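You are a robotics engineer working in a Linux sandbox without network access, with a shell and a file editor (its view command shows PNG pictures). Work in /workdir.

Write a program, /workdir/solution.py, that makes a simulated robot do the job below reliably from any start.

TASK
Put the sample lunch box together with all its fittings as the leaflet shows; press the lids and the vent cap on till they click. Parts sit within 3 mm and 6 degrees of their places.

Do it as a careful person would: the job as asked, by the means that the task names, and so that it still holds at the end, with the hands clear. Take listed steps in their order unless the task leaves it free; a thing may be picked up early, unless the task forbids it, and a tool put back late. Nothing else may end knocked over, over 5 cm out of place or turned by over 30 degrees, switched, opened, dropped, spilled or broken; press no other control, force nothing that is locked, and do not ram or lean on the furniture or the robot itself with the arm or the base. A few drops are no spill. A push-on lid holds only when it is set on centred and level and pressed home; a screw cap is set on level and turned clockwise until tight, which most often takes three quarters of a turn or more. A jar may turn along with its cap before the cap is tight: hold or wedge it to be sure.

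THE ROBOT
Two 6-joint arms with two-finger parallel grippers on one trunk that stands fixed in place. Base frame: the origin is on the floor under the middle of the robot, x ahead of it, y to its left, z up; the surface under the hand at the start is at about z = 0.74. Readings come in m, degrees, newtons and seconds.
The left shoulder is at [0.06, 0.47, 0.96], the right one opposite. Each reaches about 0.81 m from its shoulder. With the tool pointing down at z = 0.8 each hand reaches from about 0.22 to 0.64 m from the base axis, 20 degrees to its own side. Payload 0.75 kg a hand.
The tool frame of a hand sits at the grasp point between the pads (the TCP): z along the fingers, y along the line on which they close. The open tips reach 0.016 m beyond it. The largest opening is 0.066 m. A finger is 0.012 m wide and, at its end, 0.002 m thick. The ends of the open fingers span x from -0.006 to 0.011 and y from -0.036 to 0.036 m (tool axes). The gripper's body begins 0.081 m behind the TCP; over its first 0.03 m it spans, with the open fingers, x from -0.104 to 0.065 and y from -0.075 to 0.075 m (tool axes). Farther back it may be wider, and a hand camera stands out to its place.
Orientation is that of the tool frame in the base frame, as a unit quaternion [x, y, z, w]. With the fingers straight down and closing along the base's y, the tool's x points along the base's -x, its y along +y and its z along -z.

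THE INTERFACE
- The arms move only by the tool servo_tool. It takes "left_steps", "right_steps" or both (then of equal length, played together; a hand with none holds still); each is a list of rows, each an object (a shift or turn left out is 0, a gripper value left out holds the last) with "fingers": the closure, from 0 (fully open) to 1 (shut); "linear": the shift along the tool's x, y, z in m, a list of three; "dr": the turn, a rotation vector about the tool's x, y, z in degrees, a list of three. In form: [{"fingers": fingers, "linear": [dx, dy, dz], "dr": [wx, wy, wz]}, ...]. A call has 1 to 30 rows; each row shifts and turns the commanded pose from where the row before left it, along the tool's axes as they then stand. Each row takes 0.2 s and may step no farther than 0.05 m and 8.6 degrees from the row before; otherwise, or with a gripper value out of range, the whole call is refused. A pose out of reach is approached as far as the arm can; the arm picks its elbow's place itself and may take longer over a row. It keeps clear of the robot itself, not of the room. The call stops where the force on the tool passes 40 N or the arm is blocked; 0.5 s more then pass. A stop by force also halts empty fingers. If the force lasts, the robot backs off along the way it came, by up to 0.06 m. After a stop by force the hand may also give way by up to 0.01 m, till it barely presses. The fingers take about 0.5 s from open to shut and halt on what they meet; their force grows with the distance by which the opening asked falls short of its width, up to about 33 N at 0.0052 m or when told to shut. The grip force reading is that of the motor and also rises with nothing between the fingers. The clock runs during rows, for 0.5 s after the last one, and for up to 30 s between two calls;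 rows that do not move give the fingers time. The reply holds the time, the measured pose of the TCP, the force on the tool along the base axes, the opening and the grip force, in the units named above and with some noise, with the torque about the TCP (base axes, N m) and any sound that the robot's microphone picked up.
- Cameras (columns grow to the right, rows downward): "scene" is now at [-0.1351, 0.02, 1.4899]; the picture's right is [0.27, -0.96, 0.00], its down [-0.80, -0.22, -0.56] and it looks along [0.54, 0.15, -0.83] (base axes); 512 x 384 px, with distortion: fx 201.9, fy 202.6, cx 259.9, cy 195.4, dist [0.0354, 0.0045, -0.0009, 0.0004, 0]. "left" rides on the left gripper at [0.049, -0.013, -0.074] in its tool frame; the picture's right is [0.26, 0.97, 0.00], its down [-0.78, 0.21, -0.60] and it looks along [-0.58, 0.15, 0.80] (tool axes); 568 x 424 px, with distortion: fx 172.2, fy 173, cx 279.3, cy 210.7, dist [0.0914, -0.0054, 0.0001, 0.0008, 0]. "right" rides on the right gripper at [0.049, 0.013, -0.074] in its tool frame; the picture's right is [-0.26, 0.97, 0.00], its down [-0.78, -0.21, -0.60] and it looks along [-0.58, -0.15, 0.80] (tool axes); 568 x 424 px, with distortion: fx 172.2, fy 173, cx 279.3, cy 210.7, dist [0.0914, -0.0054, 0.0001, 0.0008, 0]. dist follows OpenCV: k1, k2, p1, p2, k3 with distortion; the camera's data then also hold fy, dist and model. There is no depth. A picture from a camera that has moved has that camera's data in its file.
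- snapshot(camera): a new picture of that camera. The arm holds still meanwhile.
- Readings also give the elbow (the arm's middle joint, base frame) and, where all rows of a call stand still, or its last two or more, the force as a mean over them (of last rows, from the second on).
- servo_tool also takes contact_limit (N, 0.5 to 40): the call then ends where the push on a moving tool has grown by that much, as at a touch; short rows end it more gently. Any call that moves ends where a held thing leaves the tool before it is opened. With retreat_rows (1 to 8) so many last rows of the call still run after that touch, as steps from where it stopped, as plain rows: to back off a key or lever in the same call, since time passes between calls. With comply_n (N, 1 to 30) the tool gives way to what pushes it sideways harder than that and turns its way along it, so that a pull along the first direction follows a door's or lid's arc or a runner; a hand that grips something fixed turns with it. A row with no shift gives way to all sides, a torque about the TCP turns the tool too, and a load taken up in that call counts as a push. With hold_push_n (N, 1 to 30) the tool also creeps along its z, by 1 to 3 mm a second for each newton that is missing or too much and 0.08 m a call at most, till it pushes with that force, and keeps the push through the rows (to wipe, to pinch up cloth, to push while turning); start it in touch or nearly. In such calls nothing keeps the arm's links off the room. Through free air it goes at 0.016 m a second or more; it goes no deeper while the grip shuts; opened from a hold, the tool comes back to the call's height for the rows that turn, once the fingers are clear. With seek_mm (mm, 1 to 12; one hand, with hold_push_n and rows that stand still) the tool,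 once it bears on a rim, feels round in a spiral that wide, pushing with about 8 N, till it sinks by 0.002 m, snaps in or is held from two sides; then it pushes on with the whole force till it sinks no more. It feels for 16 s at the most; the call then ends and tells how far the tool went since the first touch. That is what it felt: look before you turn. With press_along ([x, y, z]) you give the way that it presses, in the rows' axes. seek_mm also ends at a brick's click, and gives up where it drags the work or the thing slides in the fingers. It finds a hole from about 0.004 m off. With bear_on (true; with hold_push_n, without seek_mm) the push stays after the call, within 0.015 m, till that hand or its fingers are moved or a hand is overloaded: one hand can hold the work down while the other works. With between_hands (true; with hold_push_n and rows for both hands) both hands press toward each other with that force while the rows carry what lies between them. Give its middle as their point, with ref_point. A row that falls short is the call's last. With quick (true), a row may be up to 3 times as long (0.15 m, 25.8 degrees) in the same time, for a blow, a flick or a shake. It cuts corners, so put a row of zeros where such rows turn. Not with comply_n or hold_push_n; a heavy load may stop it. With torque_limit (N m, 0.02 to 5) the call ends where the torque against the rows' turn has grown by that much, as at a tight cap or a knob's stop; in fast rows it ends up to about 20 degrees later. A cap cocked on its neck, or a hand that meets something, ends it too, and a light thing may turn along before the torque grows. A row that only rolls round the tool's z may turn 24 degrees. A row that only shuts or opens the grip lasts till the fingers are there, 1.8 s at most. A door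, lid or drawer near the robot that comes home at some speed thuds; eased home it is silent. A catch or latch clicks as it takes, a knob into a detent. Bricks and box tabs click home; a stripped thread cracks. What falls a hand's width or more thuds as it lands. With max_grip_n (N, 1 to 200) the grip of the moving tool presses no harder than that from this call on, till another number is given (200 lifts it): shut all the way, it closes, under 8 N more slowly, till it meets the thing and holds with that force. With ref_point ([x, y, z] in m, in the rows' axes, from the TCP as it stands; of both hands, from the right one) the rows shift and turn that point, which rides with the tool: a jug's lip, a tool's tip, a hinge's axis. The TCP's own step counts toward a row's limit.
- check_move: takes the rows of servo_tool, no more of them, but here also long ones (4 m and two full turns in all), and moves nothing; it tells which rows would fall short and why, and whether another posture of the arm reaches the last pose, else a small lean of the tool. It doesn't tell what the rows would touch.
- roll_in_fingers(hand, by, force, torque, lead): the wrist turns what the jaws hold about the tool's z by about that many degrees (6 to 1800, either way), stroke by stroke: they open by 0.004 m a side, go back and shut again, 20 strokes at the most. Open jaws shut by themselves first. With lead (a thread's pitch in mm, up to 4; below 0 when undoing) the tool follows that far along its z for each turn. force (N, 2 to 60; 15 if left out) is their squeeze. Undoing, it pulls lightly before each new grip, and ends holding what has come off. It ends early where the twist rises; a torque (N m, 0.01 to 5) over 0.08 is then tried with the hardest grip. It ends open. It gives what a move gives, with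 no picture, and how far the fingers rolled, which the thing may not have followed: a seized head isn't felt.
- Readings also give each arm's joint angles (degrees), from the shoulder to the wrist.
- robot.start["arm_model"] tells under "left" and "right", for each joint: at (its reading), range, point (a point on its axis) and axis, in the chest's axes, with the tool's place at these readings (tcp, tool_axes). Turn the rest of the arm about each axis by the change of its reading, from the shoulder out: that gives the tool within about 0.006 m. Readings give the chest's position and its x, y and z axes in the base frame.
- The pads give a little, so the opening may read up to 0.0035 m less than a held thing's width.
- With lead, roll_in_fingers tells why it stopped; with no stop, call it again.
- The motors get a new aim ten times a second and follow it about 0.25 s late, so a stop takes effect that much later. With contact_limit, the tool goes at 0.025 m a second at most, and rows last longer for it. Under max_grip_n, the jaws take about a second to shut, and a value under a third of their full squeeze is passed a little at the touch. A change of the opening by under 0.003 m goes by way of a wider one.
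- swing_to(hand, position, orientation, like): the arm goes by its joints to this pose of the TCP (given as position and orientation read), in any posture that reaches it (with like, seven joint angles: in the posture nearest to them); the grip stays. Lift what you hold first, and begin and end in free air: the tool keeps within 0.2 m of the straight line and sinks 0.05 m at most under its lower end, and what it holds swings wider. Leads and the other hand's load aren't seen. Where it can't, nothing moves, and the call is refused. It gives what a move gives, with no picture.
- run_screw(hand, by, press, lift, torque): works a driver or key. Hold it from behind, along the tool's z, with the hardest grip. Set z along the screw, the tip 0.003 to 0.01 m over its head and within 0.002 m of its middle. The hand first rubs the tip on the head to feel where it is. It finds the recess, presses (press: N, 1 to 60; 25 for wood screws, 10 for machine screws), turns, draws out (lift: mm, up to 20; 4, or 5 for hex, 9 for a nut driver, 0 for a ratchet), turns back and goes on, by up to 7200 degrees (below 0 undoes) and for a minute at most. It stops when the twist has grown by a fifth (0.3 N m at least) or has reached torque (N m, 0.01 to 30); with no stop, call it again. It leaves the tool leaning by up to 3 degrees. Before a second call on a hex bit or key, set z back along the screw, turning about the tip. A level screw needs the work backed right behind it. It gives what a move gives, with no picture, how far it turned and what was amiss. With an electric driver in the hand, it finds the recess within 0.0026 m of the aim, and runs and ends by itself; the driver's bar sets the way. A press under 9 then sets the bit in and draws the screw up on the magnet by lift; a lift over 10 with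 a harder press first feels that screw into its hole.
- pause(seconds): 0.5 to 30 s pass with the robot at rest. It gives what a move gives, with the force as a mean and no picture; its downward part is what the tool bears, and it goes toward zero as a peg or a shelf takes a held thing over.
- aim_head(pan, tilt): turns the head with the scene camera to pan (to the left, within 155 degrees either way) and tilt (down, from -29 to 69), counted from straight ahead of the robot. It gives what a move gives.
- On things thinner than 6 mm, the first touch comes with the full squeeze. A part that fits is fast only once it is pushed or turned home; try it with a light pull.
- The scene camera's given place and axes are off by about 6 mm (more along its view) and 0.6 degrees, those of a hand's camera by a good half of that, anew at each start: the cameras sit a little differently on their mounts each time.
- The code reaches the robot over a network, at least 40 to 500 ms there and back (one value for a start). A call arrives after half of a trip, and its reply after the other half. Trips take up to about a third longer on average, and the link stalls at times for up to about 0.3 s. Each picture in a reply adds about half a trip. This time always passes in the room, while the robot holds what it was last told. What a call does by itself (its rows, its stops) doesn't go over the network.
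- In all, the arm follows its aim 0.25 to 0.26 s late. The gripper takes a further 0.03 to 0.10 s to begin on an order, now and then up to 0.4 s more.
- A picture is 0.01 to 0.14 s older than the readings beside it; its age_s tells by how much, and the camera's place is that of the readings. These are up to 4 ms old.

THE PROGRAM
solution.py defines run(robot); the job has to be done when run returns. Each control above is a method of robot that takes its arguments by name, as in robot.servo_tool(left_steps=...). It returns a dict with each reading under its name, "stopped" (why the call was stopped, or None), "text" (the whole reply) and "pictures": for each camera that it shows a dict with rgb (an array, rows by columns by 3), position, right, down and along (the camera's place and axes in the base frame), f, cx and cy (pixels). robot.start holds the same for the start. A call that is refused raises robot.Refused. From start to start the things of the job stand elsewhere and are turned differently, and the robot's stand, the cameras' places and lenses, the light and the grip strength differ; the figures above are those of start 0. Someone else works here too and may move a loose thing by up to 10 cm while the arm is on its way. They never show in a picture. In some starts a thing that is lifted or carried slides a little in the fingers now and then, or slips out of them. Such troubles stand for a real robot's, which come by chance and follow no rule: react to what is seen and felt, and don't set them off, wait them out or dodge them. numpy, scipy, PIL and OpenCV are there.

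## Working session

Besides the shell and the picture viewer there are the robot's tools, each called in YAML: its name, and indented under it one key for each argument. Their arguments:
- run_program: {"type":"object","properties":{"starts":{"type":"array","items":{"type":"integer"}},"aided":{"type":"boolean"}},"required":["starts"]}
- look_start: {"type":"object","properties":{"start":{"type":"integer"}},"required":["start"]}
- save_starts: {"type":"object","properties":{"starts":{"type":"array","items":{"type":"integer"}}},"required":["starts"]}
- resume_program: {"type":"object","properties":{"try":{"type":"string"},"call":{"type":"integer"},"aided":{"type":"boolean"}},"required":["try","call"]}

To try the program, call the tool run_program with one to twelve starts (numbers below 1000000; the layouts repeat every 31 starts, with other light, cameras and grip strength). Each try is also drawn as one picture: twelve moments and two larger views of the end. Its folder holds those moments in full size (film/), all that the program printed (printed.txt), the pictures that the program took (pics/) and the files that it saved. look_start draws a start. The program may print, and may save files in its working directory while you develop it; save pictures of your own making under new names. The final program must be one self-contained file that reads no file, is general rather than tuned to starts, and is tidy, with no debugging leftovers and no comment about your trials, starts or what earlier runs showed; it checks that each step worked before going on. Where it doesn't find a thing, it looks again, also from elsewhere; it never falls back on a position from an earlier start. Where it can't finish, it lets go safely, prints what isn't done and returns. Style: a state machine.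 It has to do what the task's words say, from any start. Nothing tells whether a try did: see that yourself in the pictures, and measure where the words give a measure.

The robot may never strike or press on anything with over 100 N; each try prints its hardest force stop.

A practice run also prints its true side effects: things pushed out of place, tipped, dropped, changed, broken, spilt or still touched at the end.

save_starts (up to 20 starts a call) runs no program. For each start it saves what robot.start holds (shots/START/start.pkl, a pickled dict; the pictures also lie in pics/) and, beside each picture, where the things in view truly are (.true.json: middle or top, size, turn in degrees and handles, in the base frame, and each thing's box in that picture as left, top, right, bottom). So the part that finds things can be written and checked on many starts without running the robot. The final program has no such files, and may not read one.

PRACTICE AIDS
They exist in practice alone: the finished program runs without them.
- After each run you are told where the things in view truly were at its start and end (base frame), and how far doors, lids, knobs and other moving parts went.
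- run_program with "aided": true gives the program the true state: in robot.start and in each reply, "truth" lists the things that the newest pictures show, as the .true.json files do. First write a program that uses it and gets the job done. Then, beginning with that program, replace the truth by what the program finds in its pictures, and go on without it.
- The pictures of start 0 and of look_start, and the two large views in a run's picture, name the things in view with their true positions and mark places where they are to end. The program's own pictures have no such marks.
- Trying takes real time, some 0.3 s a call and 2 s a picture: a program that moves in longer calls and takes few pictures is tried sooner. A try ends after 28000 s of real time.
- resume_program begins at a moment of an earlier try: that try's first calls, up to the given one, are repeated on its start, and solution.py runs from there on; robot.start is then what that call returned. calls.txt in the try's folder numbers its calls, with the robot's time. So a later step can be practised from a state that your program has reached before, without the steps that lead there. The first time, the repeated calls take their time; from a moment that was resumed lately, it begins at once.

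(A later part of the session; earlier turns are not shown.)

```bash
cd /workdir && cat mk.sh; echo ----; cat exp/common.py; echo ----; cat exp/log.py; echo ----; cat fd.py; echo ----; cat ft.sh; echo; ls exp
```

```text
#!/bin/bash
cd /workdir; cat src/[a-y]_*.py "$@" > solution.py; python3 -c "import solution"
----

np.set_printoptions(precision=1,suppress=True,linewidth=170)
import pickle,types,time,traceback
NAMES={'orange pot':'orange sauce pot','purple pot':'purple sauce pot','spoon':'thick spoon','fork':'thick fork','box lid':'lunch box lid','box':'sample lunch box','numeral rack':'numeral holder'}
LOG=[]; SNAPS=[]; G=types.SimpleNamespace(calls=0,t=0,out=None,tag='',truth={},fresh={},reply=None)
def P(*a):
    if G.out is None: G.out=open('out.txt','w')
    print('%.0f'%G.t,*[('%.2f'%x if isinstance(x,float) else x) for x in a],file=G.out,flush=True)
class Rec:
    def __init__(s,robot):
        s.r=robot; s.start=robot.start; s.Refused=robot.Refused; G.truth={t['name']:t for t in robot.start.get('truth',[])}
    def __getattr__(s,n):
        def f(**k):
            r=getattr(s.r,n)(**k); G.calls+=1; G.t=r.get('time',G.t)
            if n=='snapshot': G.fresh={t['name']:t for t in r.get('truth',[])}; G.truth={**G.truth,**G.fresh}
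            else:
                G.reply=r
                for l in r['text'].split('\n'):
                    if 'short by' in l or not l.startswith(('time','left','right','chest','head','stops so far')): P('   TEXT',l[:260])
            return r
        return f
def TT(n): t=G.truth[NAMES.get(n,n)]; return on_table(1000*t['centre'][0],1000*t['centre'][1],t['yaw'])
def wrapm(cls,name):
    def deco(f):
        old=getattr(cls,name); setattr(cls,name,lambda *a,**k:f(old,*a,**k))
    return deco
@wrapm(Arm,'look')
def _(old,a):
    v=old(a); pic=dict(v.picture); pic['rgb']=cv2.imencode('.png',np.asarray(pic['rgb'],np.uint8))[1]
    LOG.append(dict(h=a.side,tag=G.tag,t=G.t,pic=pic,opening=a.opening,truth=G.truth,fresh=list(G.fresh),fits=[])); return v
@wrapm(Matcher,'fit')
def _(old,m,g,c,*r):
    G.fit=old(m,g,c,*r); G.guess=g; G.cov=c; return G.fit
@wrapm(Bench,'fit')
def _(old,b,v,t,d):
    poses={x.name:x.pose for x in b.known()}; f=old(b,v,t,d); tr=G.fresh.get(NAMES.get(t.name,t.name))
    LOG[-1]['fits'].append(dict(name=t.name,guess=G.guess,cov=G.cov,pose=f.pose,support=f.support,count=f.count,poses=poses))
    dm=carry(f.pose,t.shape.middle)-carry(G.guess,t.shape.middle)
    P('  fit#%d'%(len(LOG)-1),t.name,{Hands.SLID:'loose',Hands.GRIPPED:'tight',Hands.DROOPED:'tight'}.get(d,''),float(f.support),f.count,'d',np.r_[dm,turn_vector(f.pose[:3,:3]@G.guess[:3,:3].T)],*(['err',carry(f.pose,t.shape.middle)-1000*np.array(tr['centre']),'tilt',tr['tilt']] if tr else []))
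    return f
@wrapm(Arm,'line')
def _(old,a,*g,**k):
    z=a.pose[2,3]; old(a,*g,**k); P('    line dz %.0f miss'%(g[-1][2,3]-z),carry(a.pose,TIP)-carry(g[-1],TIP),'w %.1f'%a.opening)
@wrapm(Arm,'grip')
def _(old,a,w):
    old(a,w); P('    grip',float(w),'->',a.opening,G.reply[a.side+'_grip_force'])
def save(robot,arms):
    st=dict(robot.start); st['pictures']={k:{**p,'rgb':None} for k,p in st.get('pictures',{}).items()}
    pickle.dump(dict(log=LOG,snaps=SNAPS,start=st,cal={a.side:(a.offsets,a.mount,a.tint,a.flange) for a in arms}),open('log.pkl','wb'))
def rel(n):
    t=G.truth[NAMES.get(n,n)]; b=TT('box'); return carry(inverse(b),1000*np.array(t['centre'])),wrap(t['yaw']-heading(b[:3,0])),t['tilt'],1000*np.array(t['foot_top_z'])-740
----

for _s in State:
    if _s is State.END: continue
    def _mk(name):
        @wrapm(Job,name)
        def _(old,j):
            SNAPS.append((G.calls,G.t,name,freeze(j))); G.tag=name; P(name.upper(),*([j.part.name] if j.part and name in('plan','search') else []),*(['!!',j.trouble] if name=='recover' else []))
            try: r=old(j)
            except Trouble:
                if name=='check': result(j)
                raise
            if name=='plan': P('  route',j.route.way.name,j.arm.side,float(j.route.cost),'open',j.route.hold.opening,'at',carry(j.route.hold.pose,TIP),'tilt',float(angle_between((j.part.pose@j.route.hold.pose)[:3,2],-Z)),*([j.route.spot[:2,3]] if j.route.spot is not None else []))
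            if name=='calibrate':
                for a in j.arms: P('  cal',a.side,a.offsets,a.flange[:3,3])
                for t in j.bench.things:
                    tr=G.truth.get(NAMES.get(t.name,t.name))
                    if not t.placed: P('  !! MISSING',t.name)
                    elif tr and (norm(t.middle-1000*np.array(tr['centre']))>10 or t is j.bench.box): P('  off',t.name,t.middle-1000*np.array(tr['centre']),float(wrap(heading(t.pose[:3,0])-tr['yaw'])))
            if name=='check': result(j)
            return r
    _mk(_s.name.lower())
def result(j):
    if G.truth: P('RESULT',j.part.name,j.part.fitted,'tries',j.tries,*rel(j.part.name))
@wrapm(Arm,'push')
def _(old,a,f):
    z=a.pose[:3,3]; old(a,f); P('    push',f,a.pose[:3,3]-z,a.sounds)
@wrapm(Finder,'find')
def _(old,f,things,*a):
    r=old(f,things,*a)
    if len(things)==1:
        t=things[0]; tr=G.truth.get(NAMES.get(t.name,t.name))
        P('  find#%d'%(len(LOG)-1),t.name,np.array(sorted([100*s.merit for s in r])[::-1][:4]).round(),*(['err',t.middle-1000*np.array(tr['centre']),'up',t.pose[2,:3],'tilt',tr['tilt']] if tr and t.placed else []))
    return r
import io,zlib,base64
def _objs(j): return [j.robot,j.bench,j.hands,*j.arms,*j.bench.things,Hold,Route,*Way]
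def freeze(j):
    O=_objs(j)
    class Pk(pickle.Pickler):
        def persistent_id(s,o): return next((i for i,x in enumerate(O) if x is o),None)
    b=io.BytesIO(); Pk(b).dump(({**j.__dict__,'trouble':None},j.bench.__dict__,[{k:v for k,v in a.__dict__.items() if k!='linkage'} for a in j.arms],[a.linkage.__dict__ for a in j.arms],[{k:getattr(t,k) for k in('carrier','local','fitted','lies')} for t in j.bench.things],G.truth)); return zlib.compress(b.getvalue())
def thaw(j,data):
    O=_objs(j)
    class U(pickle.Unpickler):
        def persistent_load(s,i): return O[i]
    a,b,c,l,d,G.truth=U(io.BytesIO(zlib.decompress(data))).load(); j.__dict__.update(a); j.bench.__dict__.update(b)
    for x,y in [*zip(j.arms,c),*zip([a.linkage for a in j.arms],l),*zip(j.bench.things,d)]: x.__dict__.update(y)
RESUME=None
def run(robot):
    robot=Rec(robot); t0=time.process_time()
    if RESUME:
        robot.start,(G.calls,G.t,name,data)=pickle.loads(base64.b64decode(RESUME)); j=Job(robot); thaw(j,data)
        def first(): del j.calibrate; return State[name.upper()]
        j.calibrate=first
    else: j=Job(robot)
    try: j.run()
    except Exception: P(traceback.format_exc()); print('CRASH')
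    P('cpu',time.process_time()-t0)
    save(robot,j.arms)
----
# fd.py run...: offline relocate on the first search after each drop/slip
from core import *
import os,re,io,zlib,multiprocessing as mp
def job_at(r,t,kind=None):
    D=pickle.load(open(f'runs/{r}/log.pkl','rb')); j=Job(types.SimpleNamespace(start=D['start'])); s=[s for s in D['snaps'] if s[1]<=t and kind in(None,s[2])][-1]
    O=[j.robot,j.bench,j.hands,*j.arms,*j.bench.things,Hold,Route,*Way]
    class U(pickle.Unpickler):
        def persistent_load(s,i): return O[i]
    a,b,c,l,d,tr=U(io.BytesIO(zlib.decompress(s[3]))).load(); j.__dict__.update(a); j.bench.__dict__.update(b)
    for x,y in [*zip(j.arms,c),*zip([a.linkage for a in j.arms],l),*zip(j.bench.things,d)]: x.__dict__.update(y)
    for t,u in zip(j.bench.things,Bench().things):
        if t is not j.bench.lid: t.lies=u.lies
    return j,s[1]
def cases(prefix):
    for f in sorted(glob.glob(f'runs/{prefix}*/out.txt')):
        r=f.split('/')[1]; on=False
        for l in open(f):
            on|=bool(re.search(r'DROP |left the tool|DRAG',l))
            m=re.search(r'find#(\d+) ([a-z ]+) \[',l)
            if m and on: yield r,m[2],int(m[1]); on=False
def ripples(b,t,V): return [[int(100*x) for x in end_ripples(t,p,V)] for p in (t.pose,t.flipped(t.pose,X))]
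def one(c):
    r,n,i=c; L=load(r); j,t0=job_at(r,L[i]['t']-.01,L[i]['tag']); E=[e for e in L[:i+1] if e['t']>t0][-8:]; t=next(t for t in j.bench.things if t.name==n); tr=L[i]['truth'][NAMES[n]]
    V=[vw(e) for e in E]; F=Finder(j.bench,V,t.middle if t.placed else Z,50 if L[i]['tag']=='inspect' else 170 if len(E)<8 else np.inf); t1=time.time(); S=F.find([t],True); c=1000*np.array(tr['centre'])
    o='%s #%d %s t%d %s '%(r[1:3]+r[9:],i,n,tr['tilt'],np.array([int(100*s.merit) for s in S][:10 if n in('spoon','fork') else 4]))
    if t.placed:
        o+='tilt %.0f e%s'%(angle_between(t.pose[:3,2],Z),t.middle-c)
        if t.round and 'ripples' in globals(): o+=str(ripples(j.bench,t,V))
    ims=[zoom(v,c,3*t.shape.radius+20,(190,170),[(t.shape,t.pose)] if t.placed else []) for v in V[-2:]]
    cv2.putText(ims[0],'%s #%d'%(r[-2:],i),(3,12),0,.4,(0,255,0))
    return o+' %.0fs'%(time.time()-t1),ims if not t.placed or abs(abs(t.pose[2,2])-abs(np.cos(np.radians(tr['tilt']))))>.1 else []
if __name__=='__main__':
    cv2.setNumThreads(1); I=[]
    with mp.Pool(2) as p:
        for o,ims in p.imap(one,[c for a in sys.argv[1:] for c in cases(a) if re.search(os.environ.get('N',''),c[1])]): print(re.sub(' +',' ',o)); I+=ims
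    if I: tile(I,8)
----
#!/bin/bash
# ft.sh run from to
/workdir/lg.sh $1 | awk -v a=$2 -v b=$3 '$1>=a && $1<=b' | grep -v "CHOOSE\|APPROACH\|PLAN\|SEARCH" | cut -c1-140

c_parts_param.py
common.py
drop.py
log.py
rel.py
resume.py
t1.py
t2.py
t3.py
t4.py
t5.py
t6.py
```

```bash
cd /workdir && sed -n 300,415p solution.py; sed -n 544,745p solution.py
```

```text
ROUND = [spin(Z, angle) for angle in range(0, 360, 10)]
SIDEWAYS = spin(X, 90), spin(X, -90)


def upright(pose):
    return abs(pose[2, 2]) > 0.998


def resting_doubt(pose, sideways, yaw):
    """How far a thing may be from where it is thought to rest: shifts, then turns."""
    height, tilt = (0.6, 0.35) if upright(pose) else (2.5, 3)
    return sideways, sideways, height, tilt, tilt, yaw


class Thing:
    """A thing on the table, on another thing or in a hand.

    `turns` leave it looking the same. It stands upright or has tipped over in one of the ways `tips`.
    It belongs at `seat` on `base`, which it begins to touch `lead` above that place; on its way there
    it passes the box's rim displaced by one of the `entries`. It `snaps` into its seat, or `slides` about
    in it, or neither. It can be pulled along by the points `touches`.
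    """

    def __init__(self, name, shape, turns=(SAME,), tips=(), grasps=(), touches=(), base=None, seat=None,
                 lead=0.0, entries=(SAME,), snaps=False, slides=False, bulk=None, plate=False):
        self.name, self.shape, self.bulk, self.turns = name, shape, bulk or shape, np.array(turns)
        self.lies = [SAME] + [self.grounded(tip) for tip in tips]
        self.grasps, self.touches, self.plate, self.round = grasps, touches, plate, turns is ROUND
        self.base, self.seat, self.lead, self.entries = base, seat, lead, entries
        self.snaps, self.slides = snaps, slides
        self.carrier = self.local = None
        self.fitted = False

    def flipped(self, pose, axis, angle=180):
        """A pose turned about one of the thing's own axes through its middle."""
        return pose @ shift(*self.shape.middle) @ spin(axis, angle) @ shift(*-self.shape.middle)

    def lookalikes(self, pose):
        """The poses that a rough one may stand for: a slim thing can have any face up, a broad one doesn't roll."""
        if self.round or self.plate:
            return [pose]
        if np.ptp(self.shape.corners[:, 1]) > 30:
            return [self.flipped(pose, X, -heading(pose[2, 2:0:-1]))]
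        return [self.flipped(self.flipped(pose, Z, end), X, roll) for end in (0, 180) for roll in range(0, 360, 90)]

    def settled(self, pose):
        """The attitude in which the thing is laid down from a pose: upright, or a plate on its nearest face."""
        attitudes = [lie @ turned for lie in self.lies for turned in self.turns] if self.plate else [SAME]
        return max(attitudes, key=lambda attitude: attitude[2, :3] @ pose[2, :3])

    def grounded(self, attitude):
        middle = carry(attitude, self.shape.middle)
        lowest = carry(attitude, self.shape.corners)[:, 2].min(initial=attitude[2, 3])
        return shift(-middle[0], -middle[1], -lowest) @ attitude

    def levelled(self, pose, floor):
        """A nearly upright pose made quite upright, and set onto the floor if it is near it."""
        if not upright(pose):
            return pose
        middle = carry(pose, self.shape.middle)
        level = righting(middle, pose[:3, 2], Z * pose[2, 2]) @ pose
        standing = shift(*middle[:2], floor) @ self.grounded(level)
        return standing if apart(standing, level)[0] < 7 else level

    @property
    def placed(self):
        return self.local is not None and (not isinstance(self.carrier, Thing) or self.carrier.placed)

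    @property
    def pose(self):
        return self.local if self.carrier is None else self.carrier.pose @ self.local

    @pose.setter
    def pose(self, pose):
        self.local = pose if self.carrier is None else inverse(self.carrier.pose) @ pose

    def ride(self, carrier, pose):
        self.carrier = carrier
        self.pose = pose

    @property
    def middle(self):
        return carry(self.pose, self.shape.middle)

    @property
    def toppled(self):
        return not self.plate and self.pose[2, 2] < 0.7

    @property
    def goal(self):
        return self.base.pose @ self.seat

    @property
    def astray(self):
        """How far sideways it is from where it belongs: its worst corner, or its middle, which counts for more."""
        offsets = norm(carry(self.pose - self.goal, [self.shape.middle, *self.shape.corners])[:, :2], axis=1)
        return max(1.4 * offsets[0], offsets.max())


def box_shape():
    half_x, half_y, top, wall = 94.65, 62.65, 61.8, 2.4
    solids = [block((-half_x, half_x), (-half_y, half_y), (1.4, 3)), block((86, 92.5), (-6, 6), (3, 38))]
    edges = []
    for side in (-1, 1):
        solids += [block((-half_x, half_x), (side * half_y, side * (half_y - wall)), (1.4, top)),
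                   block((side * half_x, side * (half_x - wall)), (-half_y, half_y), (1.4, top))]
        solids += [block((end * 87, end * 92.5), (side * 28.7, side * 31.7), (3, 51)) for end in (-1, 1)]
        for out, half, along in ((side * Y, half_y, X * (half_x - 7)), (side * X, half_x, Y * (half_y - 7))):
            for middle, first, second in ((out * half + Z * top, Z, out), (out * (half - wall) + Z * top, Z, -out),
                                          (out * half + Z * 1.4, -Z, out)):
                edges.append(edge(middle - along, middle + along, first, second, 2.0))
        seat = np.array([51, side * 29, 9])
        edges += [ring(seat, 18.5, 36, side=-1), ring(seat, 21.4, 36)]
    return Shape("green", solids, edges)


class View:
    """One picture with its lens, its camera's pose and what stands in its way."""

    def __init__(self, picture, pose, tint, blinds=()):
        self.picture, self.pose, self.tint = picture, pose, tint
        self.focal = np.array([picture["f"], picture.get("fy", picture["f"])])
        self.centre = np.array([picture["cx"], picture["cy"]]) - 0.5
        self.distortion = np.array(picture.get("dist", np.zeros(5)), float)
        self.rgb = (np.asarray(picture["rgb"]) / tint).astype(np.float32)
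        self.size = np.array(self.rgb.shape[1::-1])
        self.masked = np.zeros(self.rgb.shape[:2], np.uint8)
        self.masked[-RAIL_ROWS:] = 1
        for shape, place in blinds:
            self.masked |= self.silhouette(shape, place, 3)

    def likeness(self, name):
        """How much each pixel looks like a colour, from 0 to 1."""
        rgb = cv2.GaussianBlur(self.rgb, (0, 0), 0.7) + 0.02
        hue, wanted = unit(rgb) - unit(np.ones(3)), unit(COLOURS[name]) - unit(np.ones(3))
        depth = hue @ wanted / (wanted @ wanted)
        stray = norm(hue - depth[..., None] * wanted, axis=-1) / (0.3 * norm(wanted) * depth.clip(0.7) + 0.012)
        likeness = np.clip((depth - 0.3) / 0.4, 0, 1) * np.exp(-stray ** 2)
        if name in ("white", "wood"):
            likeness *= np.clip((1.9 - depth) / 0.5, 0, 1)
        if name == "white":
            likeness *= np.clip((rgb[..., 2] - 0.7) / 0.4, 0, 1)
        if name == "yellow":
            likeness *= 1 - self.likeness("wood")
        return likeness.astype(np.float32)

    def project(self, points):
        """The pixels of points given in the camera's frame."""
        flat = np.clip(points[..., :2] / np.maximum(points[..., 2:], 1e-3), -2.2, 2.2)
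        x, y = flat[..., 0], flat[..., 1]
        k1, k2, p1, p2, _ = self.distortion
        r2 = x * x + y * y
        gain = 1 + r2 * (k1 + k2 * r2) + 2 * (p1 * y + p2 * x)
        return np.stack([x * gain + p2 * r2, y * gain + p1 * r2], -1) * self.focal + self.centre

    def pixels(self, points):
        return self.project(carry(inverse(self.pose), points))

    def rays(self, pixels):
        lens = np.array([[self.focal[0], 0, self.centre[0]], [0, self.focal[1], self.centre[1]], [0, 0, 1]])
        pixels = np.asarray(pixels, float).reshape(-1, 1, 2)
        flat = cv2.undistortPointsIter(pixels, lens, self.distortion, None, None, (3, 30, 1e-6))[:, 0]
        return np.c_[flat, np.ones(len(flat))] @ self.pose[:3, :3].T

    def shows(self, pixels):
        inside = ((pixels > 3) & (pixels < self.size - 4)).all(-1)
        whole = np.clip(pixels, 0, self.size - 1).round().astype(int)
        return inside & (self.masked[whole[..., 1], whole[..., 0]] == 0)

    def silhouette(self, shape, pose, grow=0):
        mask = np.zeros_like(self.masked)
        for solid in shape.solids:
            points = carry(inverse(self.pose) @ pose, solid.corners)
            flat = (points[:, :2] / np.maximum(points[:, 2:], 3)).astype(np.float32)
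            rim = cv2.convexHull(flat)[:, 0]
            rim = np.concatenate(np.linspace(rim, np.roll(rim, -1, 0), 8, endpoint=False, axis=1))
            cv2.fillPoly(mask, [self.project(np.c_[rim, np.ones(len(rim))]).round().astype(np.int32)], 1)
        return cv2.dilate(mask, np.ones((2 * grow + 1,) * 2, np.uint8)) if grow else mask


class Matcher:
    """Fits a shape's pose to the edges in one view."""

    def __init__(self, view, shape, others=()):
        self.view, self.shape = view, shape
        self.others = others
        self.colour = COLOURS[shape.colour]

    def visible(self, pose):
        """The outline's points that show, with their pixels, outward normals and kinds."""
        view, eye = self.view, self.view.pose[:3, 3]
        outline = self.shape.outline(carry(inverse(pose), eye), pose[2, :3])
        points = carry(pose, outline.points)
        pixels = view.pixels(points)
        along = view.pixels(points + 0.1 * outline.tangents @ pose[:3, :3].T) - pixels
        inward = view.pixels(points + 0.1 * outline.inward @ pose[:3, :3].T) - pixels
        normals = unit(along[:, ::-1] * (1, -1))
        normals *= -np.sign((normals * inward).sum(1, keepdims=True))
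        keep = view.shows(pixels)
        for shape, place in self.others:
            for reach in (-1.5, 1.5):
                beside = points[keep] + reach * outline.inward[keep] @ pose[:3, :3].T
                depth = shape.depth(eye, beside, place)
                alike = shape.colour == self.shape.colour and outline.kinds[keep] != BRIGHT_EDGE
                keep[keep] = np.where(alike, np.isinf(depth), depth >= 1)
        keep = np.flatnonzero(keep)
        cells = np.c_[pixels[keep] // 2.5, normals[keep].round()]
        keep = keep[np.unique(cells, axis=0, return_index=True)[1]]
        return outline.points[keep], pixels[keep], normals[keep], outline.kinds[keep]

    def edge_offsets(self, pixels, normals, kinds, reach):
        """How far along each normal the picture's edge lies, and how clear it is (0 to 1)."""
        steps = np.arange(-reach - 2, reach + 2.1, 0.5)
        sideways = normals[:, ::-1] * (1, -1)
        line = pixels[:, None] + steps[:, None] * normals[:, None]
        profile = np.mean([sample(self.view.rgb, line + k * sideways[:, None], cv2.INTER_CUBIC)
                           for k in (-1.5, -0.5, 0.5, 1.5)], axis=0)
        slope = 2 * gaussian_filter1d(profile, 1.3, axis=1, order=1)
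        foreign = 2 * gaussian_filter1d(off_colour(profile, self.colour), 1.5, axis=1, order=1)
        vivid = off_colour(np.ones(3, np.float32), self.colour)
        bright = -slope.mean(2) / 0.07
        warming = gaussian_filter1d(slope[..., 0] - 0.89 * slope[..., 2], 1.5, axis=1)
        pale = np.max([bright, norm(slope, axis=2) / 0.17, np.tanh(warming / 0.022)], axis=0)
        fading = -slope @ unit(self.colour - self.colour.mean())
        coloured = np.maximum(foreign / (0.02 + 0.1 * vivid), 0.6 * np.tanh(fading / (0.02 + 0.1 * vivid)))
        response = np.choose(kinds[:, None], [coloured, bright, -0.7 * bright, pale, np.maximum(coloured, bright)])
        peaks = np.zeros_like(response)
        middle = response[:, 1:-1]
        peaks[:, 1:-1] = np.where((middle >= response[:, :-2]) & (middle > response[:, 2:]), middle.clip(0), 0)
        peaks *= abs(steps) <= reach
        best = (peaks * np.exp(-(steps / reach) ** 2)).argmax(1).clip(1, len(steps) - 2)
        rows = np.arange(len(pixels))
        before, at, after = (response[rows, best + k] for k in (-1, 0, 1))
        offsets = steps[best] + 0.5 * np.clip(0.5 * (before - after) / (before - 2 * at + after - 1e-9), -1, 1)
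        return offsets, np.clip(1.5 * peaks[rows, best] - 0.3, 0, 1)

    def jacobian(self, pose, points, normals):
        seen = inverse(self.view.pose) @ pose
        base = self.view.project(carry(seen, points))
        moved = [self.view.project(carry(seen @ from_twist(0.01 * step), points)) for step in np.eye(6)]
        return np.stack([((pixels - base) * normals).sum(1) / 0.01 for pixels in moved], 1)

    def search(self, guess, covariance, tries=4):
        """Likely poses within the covariance, by a random search from coarse to fine."""
        points, pixels, normals, kinds = self.visible(guess)
        if len(points) < 8:
            return []
        jacobian = self.jacobian(guess, points, normals)
        doubt = np.sqrt(np.median(((jacobian @ covariance) * jacobian).sum(1)))
        random = np.random.default_rng(0)
        chosen = random.permutation(len(points))[:140]
        low = np.maximum(pixels.min(0) - 4 * doubt - 10, 0).astype(int)
        high = np.minimum(pixels.max(0) + 4 * doubt + 10, self.view.size).astype(int)
        points, normals, kinds = points[chosen], normals[chosen], kinds[chosen]
        window = np.s_[low[1]:high[1], low[0]:high[0]]
        rgb = cv2.GaussianBlur(self.view.rgb[window], (0, 0), 0.7)
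        vivid = off_colour(unit(np.ones(3)), self.colour)
        foreign = np.minimum(off_colour(rgb, self.colour) / (norm(rgb, axis=2) + 0.05) / max(vivid, 0.1), 1)
        layers = np.dstack([foreign, 2.5 * np.log(rgb.mean(2) + 0.2)]).astype(np.float32)
        clear = 1.0 - self.view.masked[window].astype(np.float32)
        seen, root = inverse(self.view.pose) @ guess, np.linalg.cholesky(covariance)
        draws = random.normal(size=(1200, 6)) * 1.2
        for blur in np.geomspace(np.clip(0.6 * doubt, 1.2, 7), 0.9, 5):
            weight = cv2.GaussianBlur(clear, (0, 0), blur)[..., None] + 1e-3
            soft = cv2.GaussianBlur(layers * clear[..., None], (0, 0), blur) / weight
            slopes = np.stack([cv2.Sobel(soft, -1, 1, 0), cv2.Sobel(soft, -1, 0, 1)], -1) * (np.hypot(blur, 1) / 8)
            slopes *= clear[..., None, None] / (norm(slopes, axis=-1, keepdims=True) + 0.12)
            slopes[[0, -1]] = slopes[:, [0, -1]] = 0
            twists = draws @ root.T
            turned = points @ Rotation.from_rotvec(twists[:, 3:], degrees=True).as_matrix().transpose(0, 2, 1)
            spots = self.view.project(carry(seen, turned + twists[:, None, :3])).round().astype(int)
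            spots = np.clip(spots - low, 0, high - low - 1)
            hue, light = (slopes[spots[..., 1], spots[..., 0]] * normals[:, None]).sum(-1).transpose(2, 0, 1)
            pale = np.max([0.8 * hue, -light, 0.5 * light], axis=0)
            rise = np.choose(kinds, [hue, -light, light, pale, np.maximum(hue, -light)])
            best = draws[np.argsort(0.003 * (draws ** 2).sum(1) - rise.clip(-0.1).mean(1))[:30]]
            draws = np.r_[best, best[random.integers(0, 30, 450)]
                          + random.multivariate_normal(np.zeros(6), 0.4 * np.cov(best.T), 450)]
        return [guess @ from_twist(root @ draw) for draw in best[:5 * tries:5]]

    def refine(self, pose, guess, covariance, reaches=(3.5, 2.5, 1.5)):
        """The pose near `pose` that best suits both the edges and the guess."""
        stiffness = np.linalg.inv(covariance)
        for reach in reaches:
            points, pixels, normals, kinds = self.visible(pose)
            if len(points) < 8:
                return Fit(guess, 0.0, 0, covariance)
            offsets, clearness = self.edge_offsets(pixels, normals, kinds, reach)
            jacobian, strayed = self.jacobian(pose, points, normals), to_twist(inverse(guess) @ pose)
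            trust = clearness * np.where(kinds == BRIGHT_EDGE, 0.6, 1) / (0.3 + 0.003 * len(points))
            step = np.zeros(6)
            for scale in np.geomspace(reach, max(0.2 * reach, 0.45), 6):
                weights = trust / (1 + ((offsets - jacobian @ step) / scale) ** 2) ** 2
                information = jacobian.T @ (jacobian * weights[:, None]) + stiffness
                step = np.linalg.solve(information, jacobian.T @ (weights * offsets) - stiffness @ strayed)
            pose = pose @ from_twist(step)
        agreement = np.minimum(2 * clearness, 1) * np.exp(-0.5 * ((offsets - jacobian @ step) / 0.7) ** 2)
        return Fit(pose, agreement.mean(), len(points), np.linalg.inv(information))

    def fit(self, guess, covariance, tries=1, enough=0.66):
        """The best fit within the covariance; further tries begin elsewhere in it, till the support is enough."""
        stiffness, fits = np.linalg.inv(covariance), []

        def merit(fit):
            strayed = to_twist(inverse(guess) @ fit.pose)
            return fit.support * min(2 * fit.count / (fits[0].count + 1), 1) - 0.004 * strayed @ stiffness @ strayed

        twists = np.random.default_rng(0).multivariate_normal(np.zeros(6), 1.5 * covariance, tries)
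        for index, twist in enumerate(twists):
            start, width = (guess @ from_twist(twist), 0.4) if index else (guess, 1)
            poses = [start] + self.search(start, width * covariance, 2)
            fits += [self.refine(pose, guess, covariance) for pose in poses]
            if max(map(merit, fits)) > enough:
                break
        return max(fits, key=merit)


# ---------------------------------------------------------------- kinematics
```

```bash
cd /workdir && sed -n 816,990p solution.py; grep -l "box is not" runs/0[3-4]*/printed.txt
```

```text
class Trouble(Exception):
    """A step has not worked."""


class Lost(Trouble):
    """A thing is not where it was thought to be."""

    def __init__(self, thing, place="where it was"):
        super().__init__(f"the {thing.name} is not {place}")
        self.thing = thing


class Halted(Trouble):
    """The robot has ended a move early."""


class Arm:
    """Moves one arm by true poses, making up for its joints' offsets and friction."""

    STIFFNESS = np.radians([90, 265, 227, 100, 100, 50])
    LEAST_STEPS = np.array([0.04, 0.06, 0.05, 0.12, 0.08, 0.25])

    def __init__(self, robot, side):
        self.robot, self.side = robot, side
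        self.linkage = Linkage(robot.start["arm_model"][side], robot.start["chest position"])
        self.outward = np.sign(self.linkage.shoulder[1])
        self.offsets, self.flange = np.zeros(6), SAME
        self.learned = np.zeros((2, 6))
        self.command = self.load = self.hold = None
        self.tint = np.full(3, 150.0)
        self.anchored, self.sounds = False, []
        self.read(robot.start)
        self.given_mount = inverse(self.pose) @ camera_pose(robot.start["pictures"][side])
        self.mount = self.given_mount

    def read(self, reply):
        side = self.side
        rough = self.linkage.signed(np.array(reply[side + "_joint angles"]))
        tool = self.linkage.tool(rough)
        rotation = Rotation.from_quat(reply[side + "_orientation"]).as_matrix()
        miss = np.r_[1000 * np.array(reply[side + "_position"]) - tool[:3, 3], turn_vector(rotation @ tool[:3, :3].T)]
        jacobian = self.linkage.jacobian(rough)
        self.angles = rough + np.linalg.solve(jacobian.T @ jacobian + 4 * np.eye(6), jacobian.T @ miss)
        self.opening = 1000 * reply[side + "_grip_width"]
        self.sounds += re.findall(r"\b(snap|click|pop)\b", reply["text"])

    @property
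    def pose(self):
        return self.pose_at(self.angles)

    def pose_at(self, angles):
        return self.linkage.tool(angles + self.offsets) @ self.flange

    def angles_for(self, poses):
        return self.linkage.angles(poses @ inverse(self.flange)) - self.offsets

    def look(self):
        picture = self.robot.snapshot(camera=self.side)["pictures"][self.side]
        self.angles = self.angles_in(picture)
        return self.view_of(picture, self.opening)

    def angles_in(self, picture):
        return self.linkage.angles(camera_pose(picture) @ inverse(self.given_mount))

    def view_of(self, picture, opening):
        tool = self.pose_at(self.angles_in(picture))
        return View(picture, tool @ self.mount, self.tint, [(fingers_shape(opening), tool)])

    def resting_command(self, angles):
        return self.linkage.tool(angles - self.linkage.lags(angles).mean(0))

    def swing(self, angles):
        """A move by the joints, after which the command is known exactly."""
        command = self.resting_command(angles)
        self.read(self.robot.swing_to(hand=self.side, position=(command[:3, 3] / 1000).tolist(),
                                      orientation=Rotation.from_matrix(command[:3, :3]).as_quat().tolist()))
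        self.command, self.anchored = command, True

    def send(self, commands, opening=None):
        """Plays commanded poses as rows, in the whole steps of 0.1 mm and 0.01 degrees that the robot takes."""
        rows = []
        for goal in commands:
            for left in range(int(max(np.array(apart(self.command, goal)) / (48, 8.4))) + 1, 0, -1):
                twist = to_twist(inverse(self.command) @ goal) / left
                twist = np.r_[twist[:3].round(1), twist[3:].round(2)]
                rows.append({"linear": (twist[:3] / 1000).tolist(), "dr": twist[3:].tolist()})
                self.command = self.command @ from_twist(twist)
        if opening is not None:
            rows[0]["fingers"] = float(np.clip(1 - opening / WIDEST, 0, 1))
        for first in range(0, len(rows), 30):
            reply = self.robot.servo_tool(**{self.side + "_steps": rows[first:first + 30]})
            self.read(reply)
            if reply["stopped"] or "short by" in reply["text"]:
                self.command, self.anchored = self.resting_command(self.angles), False
                raise Halted(f"the {self.side} arm was halted ({reply['stopped'] or 'out of reach'})")

    def note_hold(self):
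        """Takes the way the load now sits in the fingers as the way it is held."""
        self.hold = self.hold._replace(pose=inverse(self.load.local))

    def forearm(self, angles):
        """Points around the link from the elbow to the wrist."""
        elbow, wrist = self.linkage.frames(angles)[2][2:4]
        return (np.linspace(elbow, wrist, 14)[:, None] + 35 * np.r_[np.eye(3), -np.eye(3)]).reshape(-1, 3)

    def grip(self, opening):
        self.send([self.command], opening)

    def relax(self):
        """Puts the command in the middle of the joints' friction, where they don't creep."""
        self.send([self.resting_command(self.angles)])

    def bend(self, angles, force):
        """How far the command must lie beyond the joints for the hand to bear down with a force."""
        return -force * np.degrees(self.linkage.jacobian(angles)[2]) / 1000 / self.STIFFNESS

    def follow(self, path, opening=None, force=0.0):
        """Goes through joint angles, one row each, and learns from where the joints come to rest."""
        commands, before = [], self.angles
        for angles in np.clip(path, Linkage.LOW - 3, Linkage.HIGH + 3):
            lags = self.linkage.lags(angles) + self.learned
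            rising = np.clip(0.5 + (angles - before) * len(path) / self.LEAST_STEPS, 0, 1)
            commands.append(angles - lags[0] * (1 - rising) - lags[1] * rising + self.bend(angles, force))
            before = angles
        self.send(map(self.linkage.tool, commands + commands[-1:]), opening)
        miss = np.clip(self.angles - before, -0.25, 0.25)
        self.learned = np.clip(self.learned + 0.2 * miss * np.array([rising == 0, rising == 1]), -0.6, 0.6)

    def line(self, *goals, pace=20.0, touching=False, **options):
        """Goes straight from pose to pose, by `pace` mm a row; a move that may touch teaches nothing."""
        path, learned = [], self.learned
        for start, goal in zip((self.pose, *goals), goals):
            distance, angle = apart(start, goal)
            path += [between(start, goal, share) for share in eased(int(max(distance, 5 * angle) / pace) + 2)]
        path = self.angles_for(np.array(path))
        if abs(np.diff([self.angles, *path], axis=0)).max() > 25 or abs(path - self.angles).max() > 80:
            raise Trouble(f"the {self.side} arm can't go straight there")
        self.follow(self.steadied(path), **options)
        if touching:
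            self.learned = learned

    def steadied(self, path):
        """Lets the wrist, which has little friction, stand in for large joints that would barely move."""
        jacobian, kept, standins = self.linkage.jacobian(path[-1]), [0, 1, 2, 5], [1, 3, 4, 5]
        for joint in (0, 2, 1):
            if joint == 1:
                kept, standins = [0, 1, 5], [3, 4, 5]
            swap = -np.eye(6)[joint]
            swap[standins] = np.linalg.solve(jacobian[np.ix_(kept, standins)], jacobian[kept, joint])
            changes = np.outer(path[:, joint] - self.angles[joint], swap)
            if norm(changes @ jacobian.T, axis=1).max() < 1:
                path = path + changes
        return path

    def short_of(self, goal, way=Z):
        """How far the fingertips lie from a pose, along a direction."""
        return (carry(self.pose, TIP) - carry(goal, TIP)) @ way

    def push(self, force):
        """Bears down on what the hand touches, for a moment."""
        start, bend = self.angles - self.linkage.lags(self.angles).mean(0), self.bend(self.angles, force)
        self.send(self.linkage.tool(start + share * bend) for share in (0.3, 0.55, 0.75, 0.9, 1, 1, 1))
        self.relax()


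def views_of(shots):
    return [arm.view_of(picture, WIDEST) for arm, picture in shots]


def eased(count):
    shares = np.linspace(0, 1, count + 1)[1:]
    return (shares + np.sin(shares * np.pi / 2) ** 2) / 2


# ---------------------------------------------------------------- free room
runs/037_start173/printed.txt
runs/037_start178/printed.txt
runs/038_start189/printed.txt
runs/041_start201/printed.txt
```

```bash
cd /workdir && for r in 037_start173 037_start178 038_start189; do echo "== $r"; cat runs/$r/printed.txt; done; echo; grep -c "box is not" runs/*/out.txt 2>/dev/null | grep -v ":0"; grep -h "find#.* box \[" runs/0[2-4]*/out.txt | cut -c1-150 | tail -30; ./mk.sh exp/common.py exp/log.py; cat exp/drop.py; cat core.py | head -60; cat lg.sh
```

```text
== 037_start173
Setback: the box is not where it was.
The lunch box is put together.
== 037_start178
Setback: the box is not where it was.
The lunch box is put together.
== 038_start189
Setback: the box is not where it was.
Setback: the orange pot lid can't be set down as it is held.
The lunch box is put together.

runs/023_start15/out.txt:1
runs/025_start18/out.txt:1
runs/025_start25/out.txt:1
runs/026_start70/out.txt:1
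runs/028_start80/out.txt:1
runs/029_start111/out.txt:1
runs/029_start115/out.txt:1
runs/029_start97/out.txt:1
runs/034_start142/out.txt:1
runs/034_start143/out.txt:1
runs/036_start150/out.txt:1
runs/036_start154/out.txt:1

DROPPED=set(); RNG=None
SKIP=('grooved divider','short divider'); NODROP=('box lid',); MODES=('natural','box','side','over')
@wrapm(Job,'choose')
def _(old,j):
    for p in j.bench.parts: p.fitted|=p.name in SKIP
    return old(j)
@wrapm(Job,'finish')
def _(old,j):
    r=old(j)
    if j.part is None or any(a.load for a in j.arms): return r
    P('  !! RECOVERY GAVE UP',j.part.name); j.part.fitted=True; j.missing=None
    for p in j.bench.parts: p.fitted|=p.base is j.part
    return State.CHOOSE
@wrapm(Job,'pick')
def _(old,j):
    global RNG
    r=old(j); a,t=j.arm,j.part
    if RNG is None: RNG=np.random.default_rng(int(abs(1e4*j.robot.start['left_position'][0])))
    if t.name in DROPPED or t.name in NODROP: return r
    DROPPED.add(t.name); mode=MODES[RNG.integers(2 if t.name=='cutlery rest' else len(MODES))]
    tilt={'natural':RNG.uniform(5,30),'box':RNG.uniform(0,20),'side':90,'over':135}[mode]; room=j.bench.room()
    if mode=='natural': at=t.middle
    elif mode=='box': at=carry(j.bench.box.pose,[RNG.uniform(-110,110),RNG.uniform(-80,80),max(t.seat[2,3]+RISE+t.shape.middle[2],95)])
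    else: at=next(Planner(j.arms,j.bench,t).spots(t.grounded(SAME)))[:3,3]
    rot=Rotation.random(20000,1).as_matrix(); rot=rot[abs(angle_between(rot[:,2],t.pose[2,:3])-tilt)<8]
    for h in range(0,200,10):
        poses=np.array([shift(*at+h*Z)@pose_of(R,0)@shift(*-t.shape.middle)@inverse(t.local) for R in rot])
        c=strain(a,poses)+abs(a.angles_for(poses)[:,3])/10+np.where(room.clearance(shift(z=-12)@poses,j.hands.hull(a,60))==7,0,np.inf)
        if np.isfinite(c.min()): break
    else: return r
    j.hands.go(a,a.angles_for(poses[c.argmin()])); P('  TEXT DROP',t.name,mode,float(tilt),h); a.grip(a.hold.width+12)
    raise Halted('dropped')
import glob,pickle
for f in sorted(glob.glob('/workdir/src/[a-y]_*.py')): exec(compile(open(f).read(),f,'exec'))
np.set_printoptions(precision=1,suppress=True,linewidth=170)
def camT(p):
    u,_,v=np.linalg.svd(np.array([p['right'],p['down'],p['along']],float).T); return pose_of(u@v,1000*np.array(p['position']))
def truthT(e,name):
    t=[t for t in e['truth'] if t['name']==name]
    return on_table(1000*t[0]['centre'][0],1000*t[0]['centre'][1],t[0]['yaw']) if t else None
def draw(view,items,scale=2,crop=None):
    im=view.rgb[...,::-1]*np.array([.92,1,1.04]); im=np.clip(255*(im/1.55)**0.8,0,255).astype(np.uint8)
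    im=cv2.resize(im,None,fx=scale,fy=scale,interpolation=cv2.INTER_CUBIC); allp=[]
    for it in items:
        pts,px,n,k=Matcher(view,it[0],it[2] if len(it)>2 else ()).visible(it[1]); allp.append(px)
        for u,kk in zip((px+.5)*scale-.5,k): cv2.circle(im,tuple(np.round(u*16).astype(int)),14,[(0,0,255),(255,0,0),(0,255,255),(255,0,255),(0,255,0)][kk],-1,cv2.LINE_AA,4)
    if crop:
        px=np.concatenate(allp) if allp else np.zeros((0,2)); c=(px.min(0)+px.max(0))/2*scale if len(px) else view.size*scale/2
        im=cv2.getRectSubPix(im,crop,(float(int(c[0])),float(int(c[1]))))
    return im
def tile(ims,c,f='/workdir/v/a.png'):
    ims=list(ims)
    while len(ims)%c: ims.append(ims[0]*0)
    cv2.imwrite(f,np.vstack([np.hstack(ims[i:i+c]) for i in range(0,len(ims),c)]))
import types,sys,time
def load(run):
    D=pickle.load(open(glob.glob(f'/workdir/runs/{run}/log.pkl')[0],'rb')); r=types.SimpleNamespace(start=D['start']); arms={}
    for h,c in D['cal'].items():
        a=arms[h]=Arm(r,h); a.offsets,a.mount,a.tint=c[:3]
        if len(c)>3: a.flange=c[3]
    for e in D['log']:
        e['arm']=arms.get(e['h'])
        if e['pic']['rgb'].ndim<3: e['pic']['rgb']=cv2.imdecode(e['pic']['rgb'],1)
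    return D['log']
def vw(e):
    if 'view' not in e: e['view']=e['arm'].view_of(e['pic'],e['opening'])
    return e['view']
def tT(e,n):
    t=e['truth'][n]; return on_table(1000*t['centre'][0],1000*t['centre'][1],t['yaw'])
def tone(rgb,gain=1): return np.clip(255*(np.clip(gain*rgb[...,::-1]*np.array([.92,1,1.04]),0,9)/1.55)**0.8,0,255).astype(np.uint8)
def zoom(v,c,mm,size,items=(),xdir=None,gain=1):
    eye=v.pose[:3,3]; z=unit(c-eye)
    x=unit(np.cross(z,Z)) if xdir is None else unit(xdir-z*(xdir@z))
    y=np.cross(z,x)
    if y[2]>0: x,y=-x,-y
    s=mm/size[0]; u,w=np.meshgrid((np.arange(size[0])-size[0]/2)*s,(np.arange(size[1])-size[1]/2)*s)
    im=np.ascontiguousarray(tone(sample(v.rgb,v.pixels(c+u[...,None]*x+w[...,None]*y),cv2.INTER_CUBIC),gain))
    for it in items:
        pts,px,n,k=Matcher(v,it[0],it[2] if len(it)>2 else ()).visible(it[1]); P=carry(it[1],pts)-eye; P=P/(P@z)[:,None]*norm(c-eye)
        for p,kk in zip(P,k): cv2.circle(im,(int(16*(p@x/s+size[0]/2)),int(16*(p@y/s+size[1]/2))),12,[(0,0,255),(255,0,0),(0,255,255),(255,0,255),(0,255,0)][kk],-1,cv2.LINE_AA,4)
    return im
import json
NAMES={'grooved divider':'grooved divider','short divider':'short divider','orange pot':'orange sauce pot','purple pot':'purple sauce pot','orange pot lid':'orange pot lid','purple pot lid':'purple pot lid','cutlery rest':'cutlery rest','spoon':'thick spoon','fork':'thick fork','box lid':'lunch box lid','vent cap':'vent cap','box':'sample lunch box','divider holder':'divider holder','numeral holder':'numeral holder'}
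def shot_truth(s):
    d={}
    for f in glob.glob(f'/workdir/shots/{s}/pics/*.true.json'):
        j=json.load(open(f))
        for t in (j if isinstance(j,list) else j.get('things',j.get('truth'))): d[t['name']]=t
    return d
NAMES['numeral rack']='numeral holder'
def NS(r): return 6 if r<'022' else 8
TH={t.name:t for t in Bench().things}
#!/bin/bash
grep -v "joints allow" runs/$1/out.txt | sed 's/  */ /g; s/\[ /[/g; s/ \]/]/g; s/array//g; s/np.float64//g'
```

run_program:
  starts: [201]
  aided: true

```text
start 201: the program ran to its end; ended at 861 s after 503 calls; force stops 0; side effects: none; picture: runs/042_start201/film.png
truly, at the start (base frame, m): sample lunch box middle [0.41, -0.006, 0.771], turned -88.0 degrees; grooved divider middle [0.401, 0.169, 0.744], turned 83.0 degrees; short divider middle [0.261, 0.187, 0.762], turned -89.0 degrees; orange sauce pot middle [0.296, -0.111, 0.754], turned -62.0 degrees; purple sauce pot middle [0.305, -0.199, 0.754], turned -138.0 degrees; cutlery rest middle [0.545, 0.162, 0.744], turned 2.0 degrees; thick spoon middle [0.445, -0.193, 0.746], turned -10.0 degrees; thick fork middle [0.459, 0.28, 0.746], turned 156.0 degrees; orange pot lid middle [0.292, -0.039, 0.746], turned 159.0 degrees; purple pot lid middle [0.561, -0.197, 0.746], turned -134.0 degrees; lunch box lid middle [0.583, 0.01, 0.757], turned -91.0 degrees; vent cap middle [0.232, -0.216, 0.748], turned 145.0 degrees; divider holder middle [0.283, 0.187, 0.748], turned -89.0 degrees; two numeral middle [0.335, -0.317, 0.78], turned -90.0 degrees; yuan sign middle [0.415, -0.317, 0.78], turned -90.0 degrees; seven numeral middle [0.335, -0.373, 0.78], turned -90.0 degrees
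truly, at the end (base frame, m): sample lunch box middle [0.416, -0.009, 0.771], turned -89.0 degrees; grooved divider middle [0.416, -0.015, 0.761], turned 1.0 degrees; orange sauce pot middle [0.387, -0.061, 0.758], turned -29.0 degrees; cutlery rest middle [0.416, -0.01, 0.783], turned -89.0 degrees; thick spoon middle [0.403, -0.01, 0.789], turned -88.0 degrees; thick fork middle [0.43, -0.01, 0.789], turned -88.0 degrees; orange pot lid middle [0.388, -0.061, 0.77], turned 163.0 degrees; purple pot lid middle [0.446, -0.059, 0.77], turned 155.0 degrees; lunch box lid middle [0.416, -0.009, 0.813], turned -89.0 degrees; vent cap middle [0.416, -0.009, 0.83], turned 53.0 degrees; seven numeral middle [0.335, -0.373, 0.78], turned -90.0 degrees; yellow pane middle [0.481, 0.555, 0.811], turned -90.0 degrees; nine numeral middle [0.415, -0.373, 0.78], turned -90.0 degrees; numeral rail middle [0.3, -0.56, 0.758], turned -90.0 degrees; two numeral middle [0.335, -0.317, 0.78], turned -90.0 degrees; yellow pane middle [0.523, 0.555, 0.811], turned -90.0 degrees
The lunch box is put together.
```

```bash
cd /workdir && ./lg.sh 042_start201 | grep -n "RECOVER\|thud\|find#\|left the tool" | cut -c1-200; echo; ./lg.sh 042_start201 | grep " box [0-9]" | awk '{print $1,$2,$4,$5}' | tr '\n' ';'; echo; for r in 023_start15 025_start18 025_start25 026_start70 028_start80 029_start111 029_start115 029_start97 034_start142 034_start143 036_start150 036_start154; do echo "== $r"; ./lg.sh $r | grep -B1 -A9 "box is not" | grep -v "line dz\|grip" | cut -c1-130 | head -9; done
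```

```text
2:116 find#19 grooved divider [172. 170. 169. 158.] err [1.2 -0.9 -1.5] up [-0. -1. 0.1] tilt 90
8:161 find#21 grooved divider [133. 130. 115. 113.] err [1. -0.6 -3.7] up [-0. -1. 0.] tilt 90

227 fit#29 0.63 522;233 fit#30 0.59 483;245 fit#31 0.71 536;274 fit#35 0.87 274;278 fit#36 0.84 243;291 fit#37 0.89 331;316 fit#41 0.86 228;321 fit#42 0.77 210;333 fit#43 0.82 274;356 fit#47 0.89 202;360 fit#48 0.82 256;372 fit#49 0.83 263;393 fit#53 0.87 337;397 fit#54 0.77 247;411 fit#55 0.83 388;441 fit#59 0.85 237;445 fit#60 0.78 262;450 fit#61 0.74 265;455 fit#62 0.76 265;460 fit#63 0.81 250;471 fit#64 0.81 291;512 fit#68 0.95 223;516 fit#69 0.88 219;530 fit#70 0.91 386;555 fit#74 0.94 190;560 fit#75 0.84 243;584 fit#76 0.85 295;614 fit#80 0.97 245;618 fit#81 0.90 216;632 fit#82 0.95 320;646 fit#83 0.93 312;650 fit#84 0.93 299;681 fit#86 0.92 280;712 fit#88 0.94 291;740 fit#90 0.96 322;754 fit#91 0.95 290;767 fit#92 0.96 318;773 fit#93 0.82 267;
== 023_start15
0 CALIBRATE
77 RECOVER !! the box is not where it was
77 CALIBRATE
201 find#31 grooved divider [163. 163. 161. 151.] err [-3.2 -0.3 -1.9] up [0. -1. 0.] tilt 90
201 cal left [-1.8 0.2 -0.3 3.5 -0.4 -2.3] [0.9 -0.8 -0.1]
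201 cal right [0.1 0.3 -0.4 -0.1 1.3 0.6] [0.1 0.3 0.7]
201 off box [-3. 0.1 0.6] 0.40
201 CHOOSE
201 INSPECT
== 025_start18
0 CALIBRATE
110 RECOVER !! the box is not where it was
110 CALIBRATE
242 find#36 grooved divider [160. 150. 147. 143.] err [1.3 -0.3 -1.] up [0. -1. 0.] tilt 90
242 cal left [-2.5 0.3 0. 6.2 -1.1 1.] [-0.2 -0.5 -0.3]
242 cal right [-0.5 0.5 -0.4 0.8 0.6 3.9] [0.8 0.8 0.2]
242 off box [0. -0. 0.6] -0.27
242 CHOOSE
242 INSPECT
== 025_start25
0 CALIBRATE
83 RECOVER !! the box is not where it was
83 CALIBRATE
210 find#33 grooved divider [154. 147. 109. 106.] err [-3.2 1.8 0.7] up [0. 0. 1.] tilt 0
210 cal left [-0.4 0. 0.1 1.2 0.3 2.4] [0.6 -1.1 -0.6]
210 cal right [1.7 0.3 -0.4 -3.2 -0.5 0.6] [0.4 0.5 -0.3]
210 off box [-1.7 2.3 0.6] 0.76
210 CHOOSE
210 INSPECT
== 026_start70
0 CALIBRATE
93 RECOVER !! the box is not where it was
93 CALIBRATE
238 find#31 grooved divider [168. 164. 164. 153.] err [0.2 -3.3 -3.2] up [0. -1. 0.1] tilt 90
238 cal left [1.8 -0.3 0.1 -5.7 -0.4 -1.6] [0.4 -0.3 0.6]
238 cal right [0.8 0.3 -0. -3.1 0.9 0.] [-0.4 0.2 -0.1]
238 off box [-1.2 -4.1 0.6] -0.33
238 CHOOSE
238 INSPECT
== 028_start80
0 CALIBRATE
116 RECOVER !! the box is not where it was
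116 CALIBRATE
255 find#36 grooved divider [148. 144. 140. 137.] err [0.3 -0. -1.] up [0. -1. 0.] tilt 90
255 cal left [-2.4 0.3 -0.1 6.2 -0.9 0.8] [0.8 -0.4 -0.2]
255 cal right [-0.5 0.4 -0.1 0.9 0.4 3.7] [0.2 0.9 0.3]
255 off box [-0.1 0.3 0.6] -0.01
255 CHOOSE
255 PLAN orange pot
== 029_start111
0 CALIBRATE
137 RECOVER !! the box is not where it was
137 CALIBRATE
309 find#36 grooved divider [155. 148. 143. 140.] err [-1.2 -0.4 -1.2] up [0. -1. 0.] tilt 90
309 cal left [-2.5 0.4 -0.3 6.2 -1. 0.7] [-0. 0.6 0.4]
309 cal right [-0.5 0.3 -0.1 1. 0.4 3.6] [0.4 -0. 0.3]
309 off box [0.5 0.3 0.6] -0.03
309 CHOOSE
309 INSPECT
== 029_start115
0 CALIBRATE
97 RECOVER !! the box is not where it was
97 CALIBRATE
239 find#33 grooved divider [139. 134. 99. 99.] err [6.1 2.7 0.7] up [0. -0. 1.] tilt 0
239 cal left [-0.3 0.3 -0.4 1.1 -1.7 -1.7] [0.2 0.5 -0.1]
239 cal right [-0.7 0.2 -0.1 2. -2.2 -0.1] [0.4 0.1 -0.1]
239 off box [6.9 1.8 0.6] 0.07
239 CHOOSE
239 INSPECT
== 029_start97
0 CALIBRATE
125 RECOVER !! the box is not where it was
125 CALIBRATE
253 find#38 grooved divider [142. 139. 124. 119.] err [-1.8 2.1 -4.6] up [0. -1. 0.] tilt 59
253 cal left [0.8 0.1 -0. -1.2 1.6 1.8] [0.5 -0.7 0.2]
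253 cal right [-0.1 -0.1 0.1 1. -0.3 -0.1] [0.3 0.8 -0.1]
253 off box [-2.5 1.6 0.6] -0.25
253 CHOOSE
253 INSPECT
== 034_start142
0 CALIBRATE
134 RECOVER !! the box is not where it was
134 CALIBRATE
270 find#38 grooved divider [158. 151. 146. 142.] err [0.9 -2.6 -1.8] up [0. -1. 0.] tilt 90
270 cal left [-2.3 0.5 -0.4 6. -1. 1.1] [0.5 -0.8 0.1]
270 cal right [-0.7 0.4 -0.3 0.9 0.5 3.7] [0.3 0.2 0.4]
270 off box [1.2 -0.6 0.6] -0.13
270 CHOOSE
270 INSPECT
== 034_start143
0 CALIBRATE
81 RECOVER !! the box is not where it was
81 CALIBRATE
234 find#30 grooved divider [165. 153. 100. 98.] err [3.8 1.9 0.6] up [-0. -0. 1.] tilt 0
234 cal left [0.6 0.1 -0.1 -0.9 -0.3 -1.8] [-0.5 0.2 -0.2]
234 cal right [-1.6 -0.1 0.1 4.4 -1.1 -0.2] [0.7 0.3 -0.5]
234 off box [4.3 2.3 0.6] -0.04
234 CHOOSE
234 INSPECT
== 036_start150
0 CALIBRATE
81 RECOVER !! the box is not where it was
81 CALIBRATE
203 find#33 grooved divider [141. 134. 96. 94.] err [-0.2 -2.2 0.5] up [0. 0. 1.] tilt 0
203 cal left [-1. 0.2 -0.2 0.9 -0.4 -1.4] [-0.3 0.8 0.3]
203 cal right [0.9 -0.1 0.4 -2.5 -0.3 -1.4] [0.2 -0.3 -0.3]
203 off box [-3. -2.6 0.6] -0.50
203 CHOOSE
203 PLAN orange pot
== 036_start154
0 CALIBRATE
76 RECOVER !! the box is not where it was
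76 CALIBRATE
188 find#33 grooved divider [147. 135. 91. 89.] err [2.6 -2. 0.9] up [0. -0. 1.] tilt 0
243 find#41 grooved divider [147. 139. 94. 93.] err [3.1 -2. 0.9] up [-0. -0. 1.] tilt 0
243 cal left [0.5 0. -0.3 -2.7 -0.7 0.6] [-0.2 0.8 -0.6]
243 cal right [-1.3 -0.1 0.2 2. 0.6 -1.3] [0.7 -0.3 -0.1]
243 off box [2.1 -2.6 0.6] 0.04
243 !! MISSING numeral rack
```

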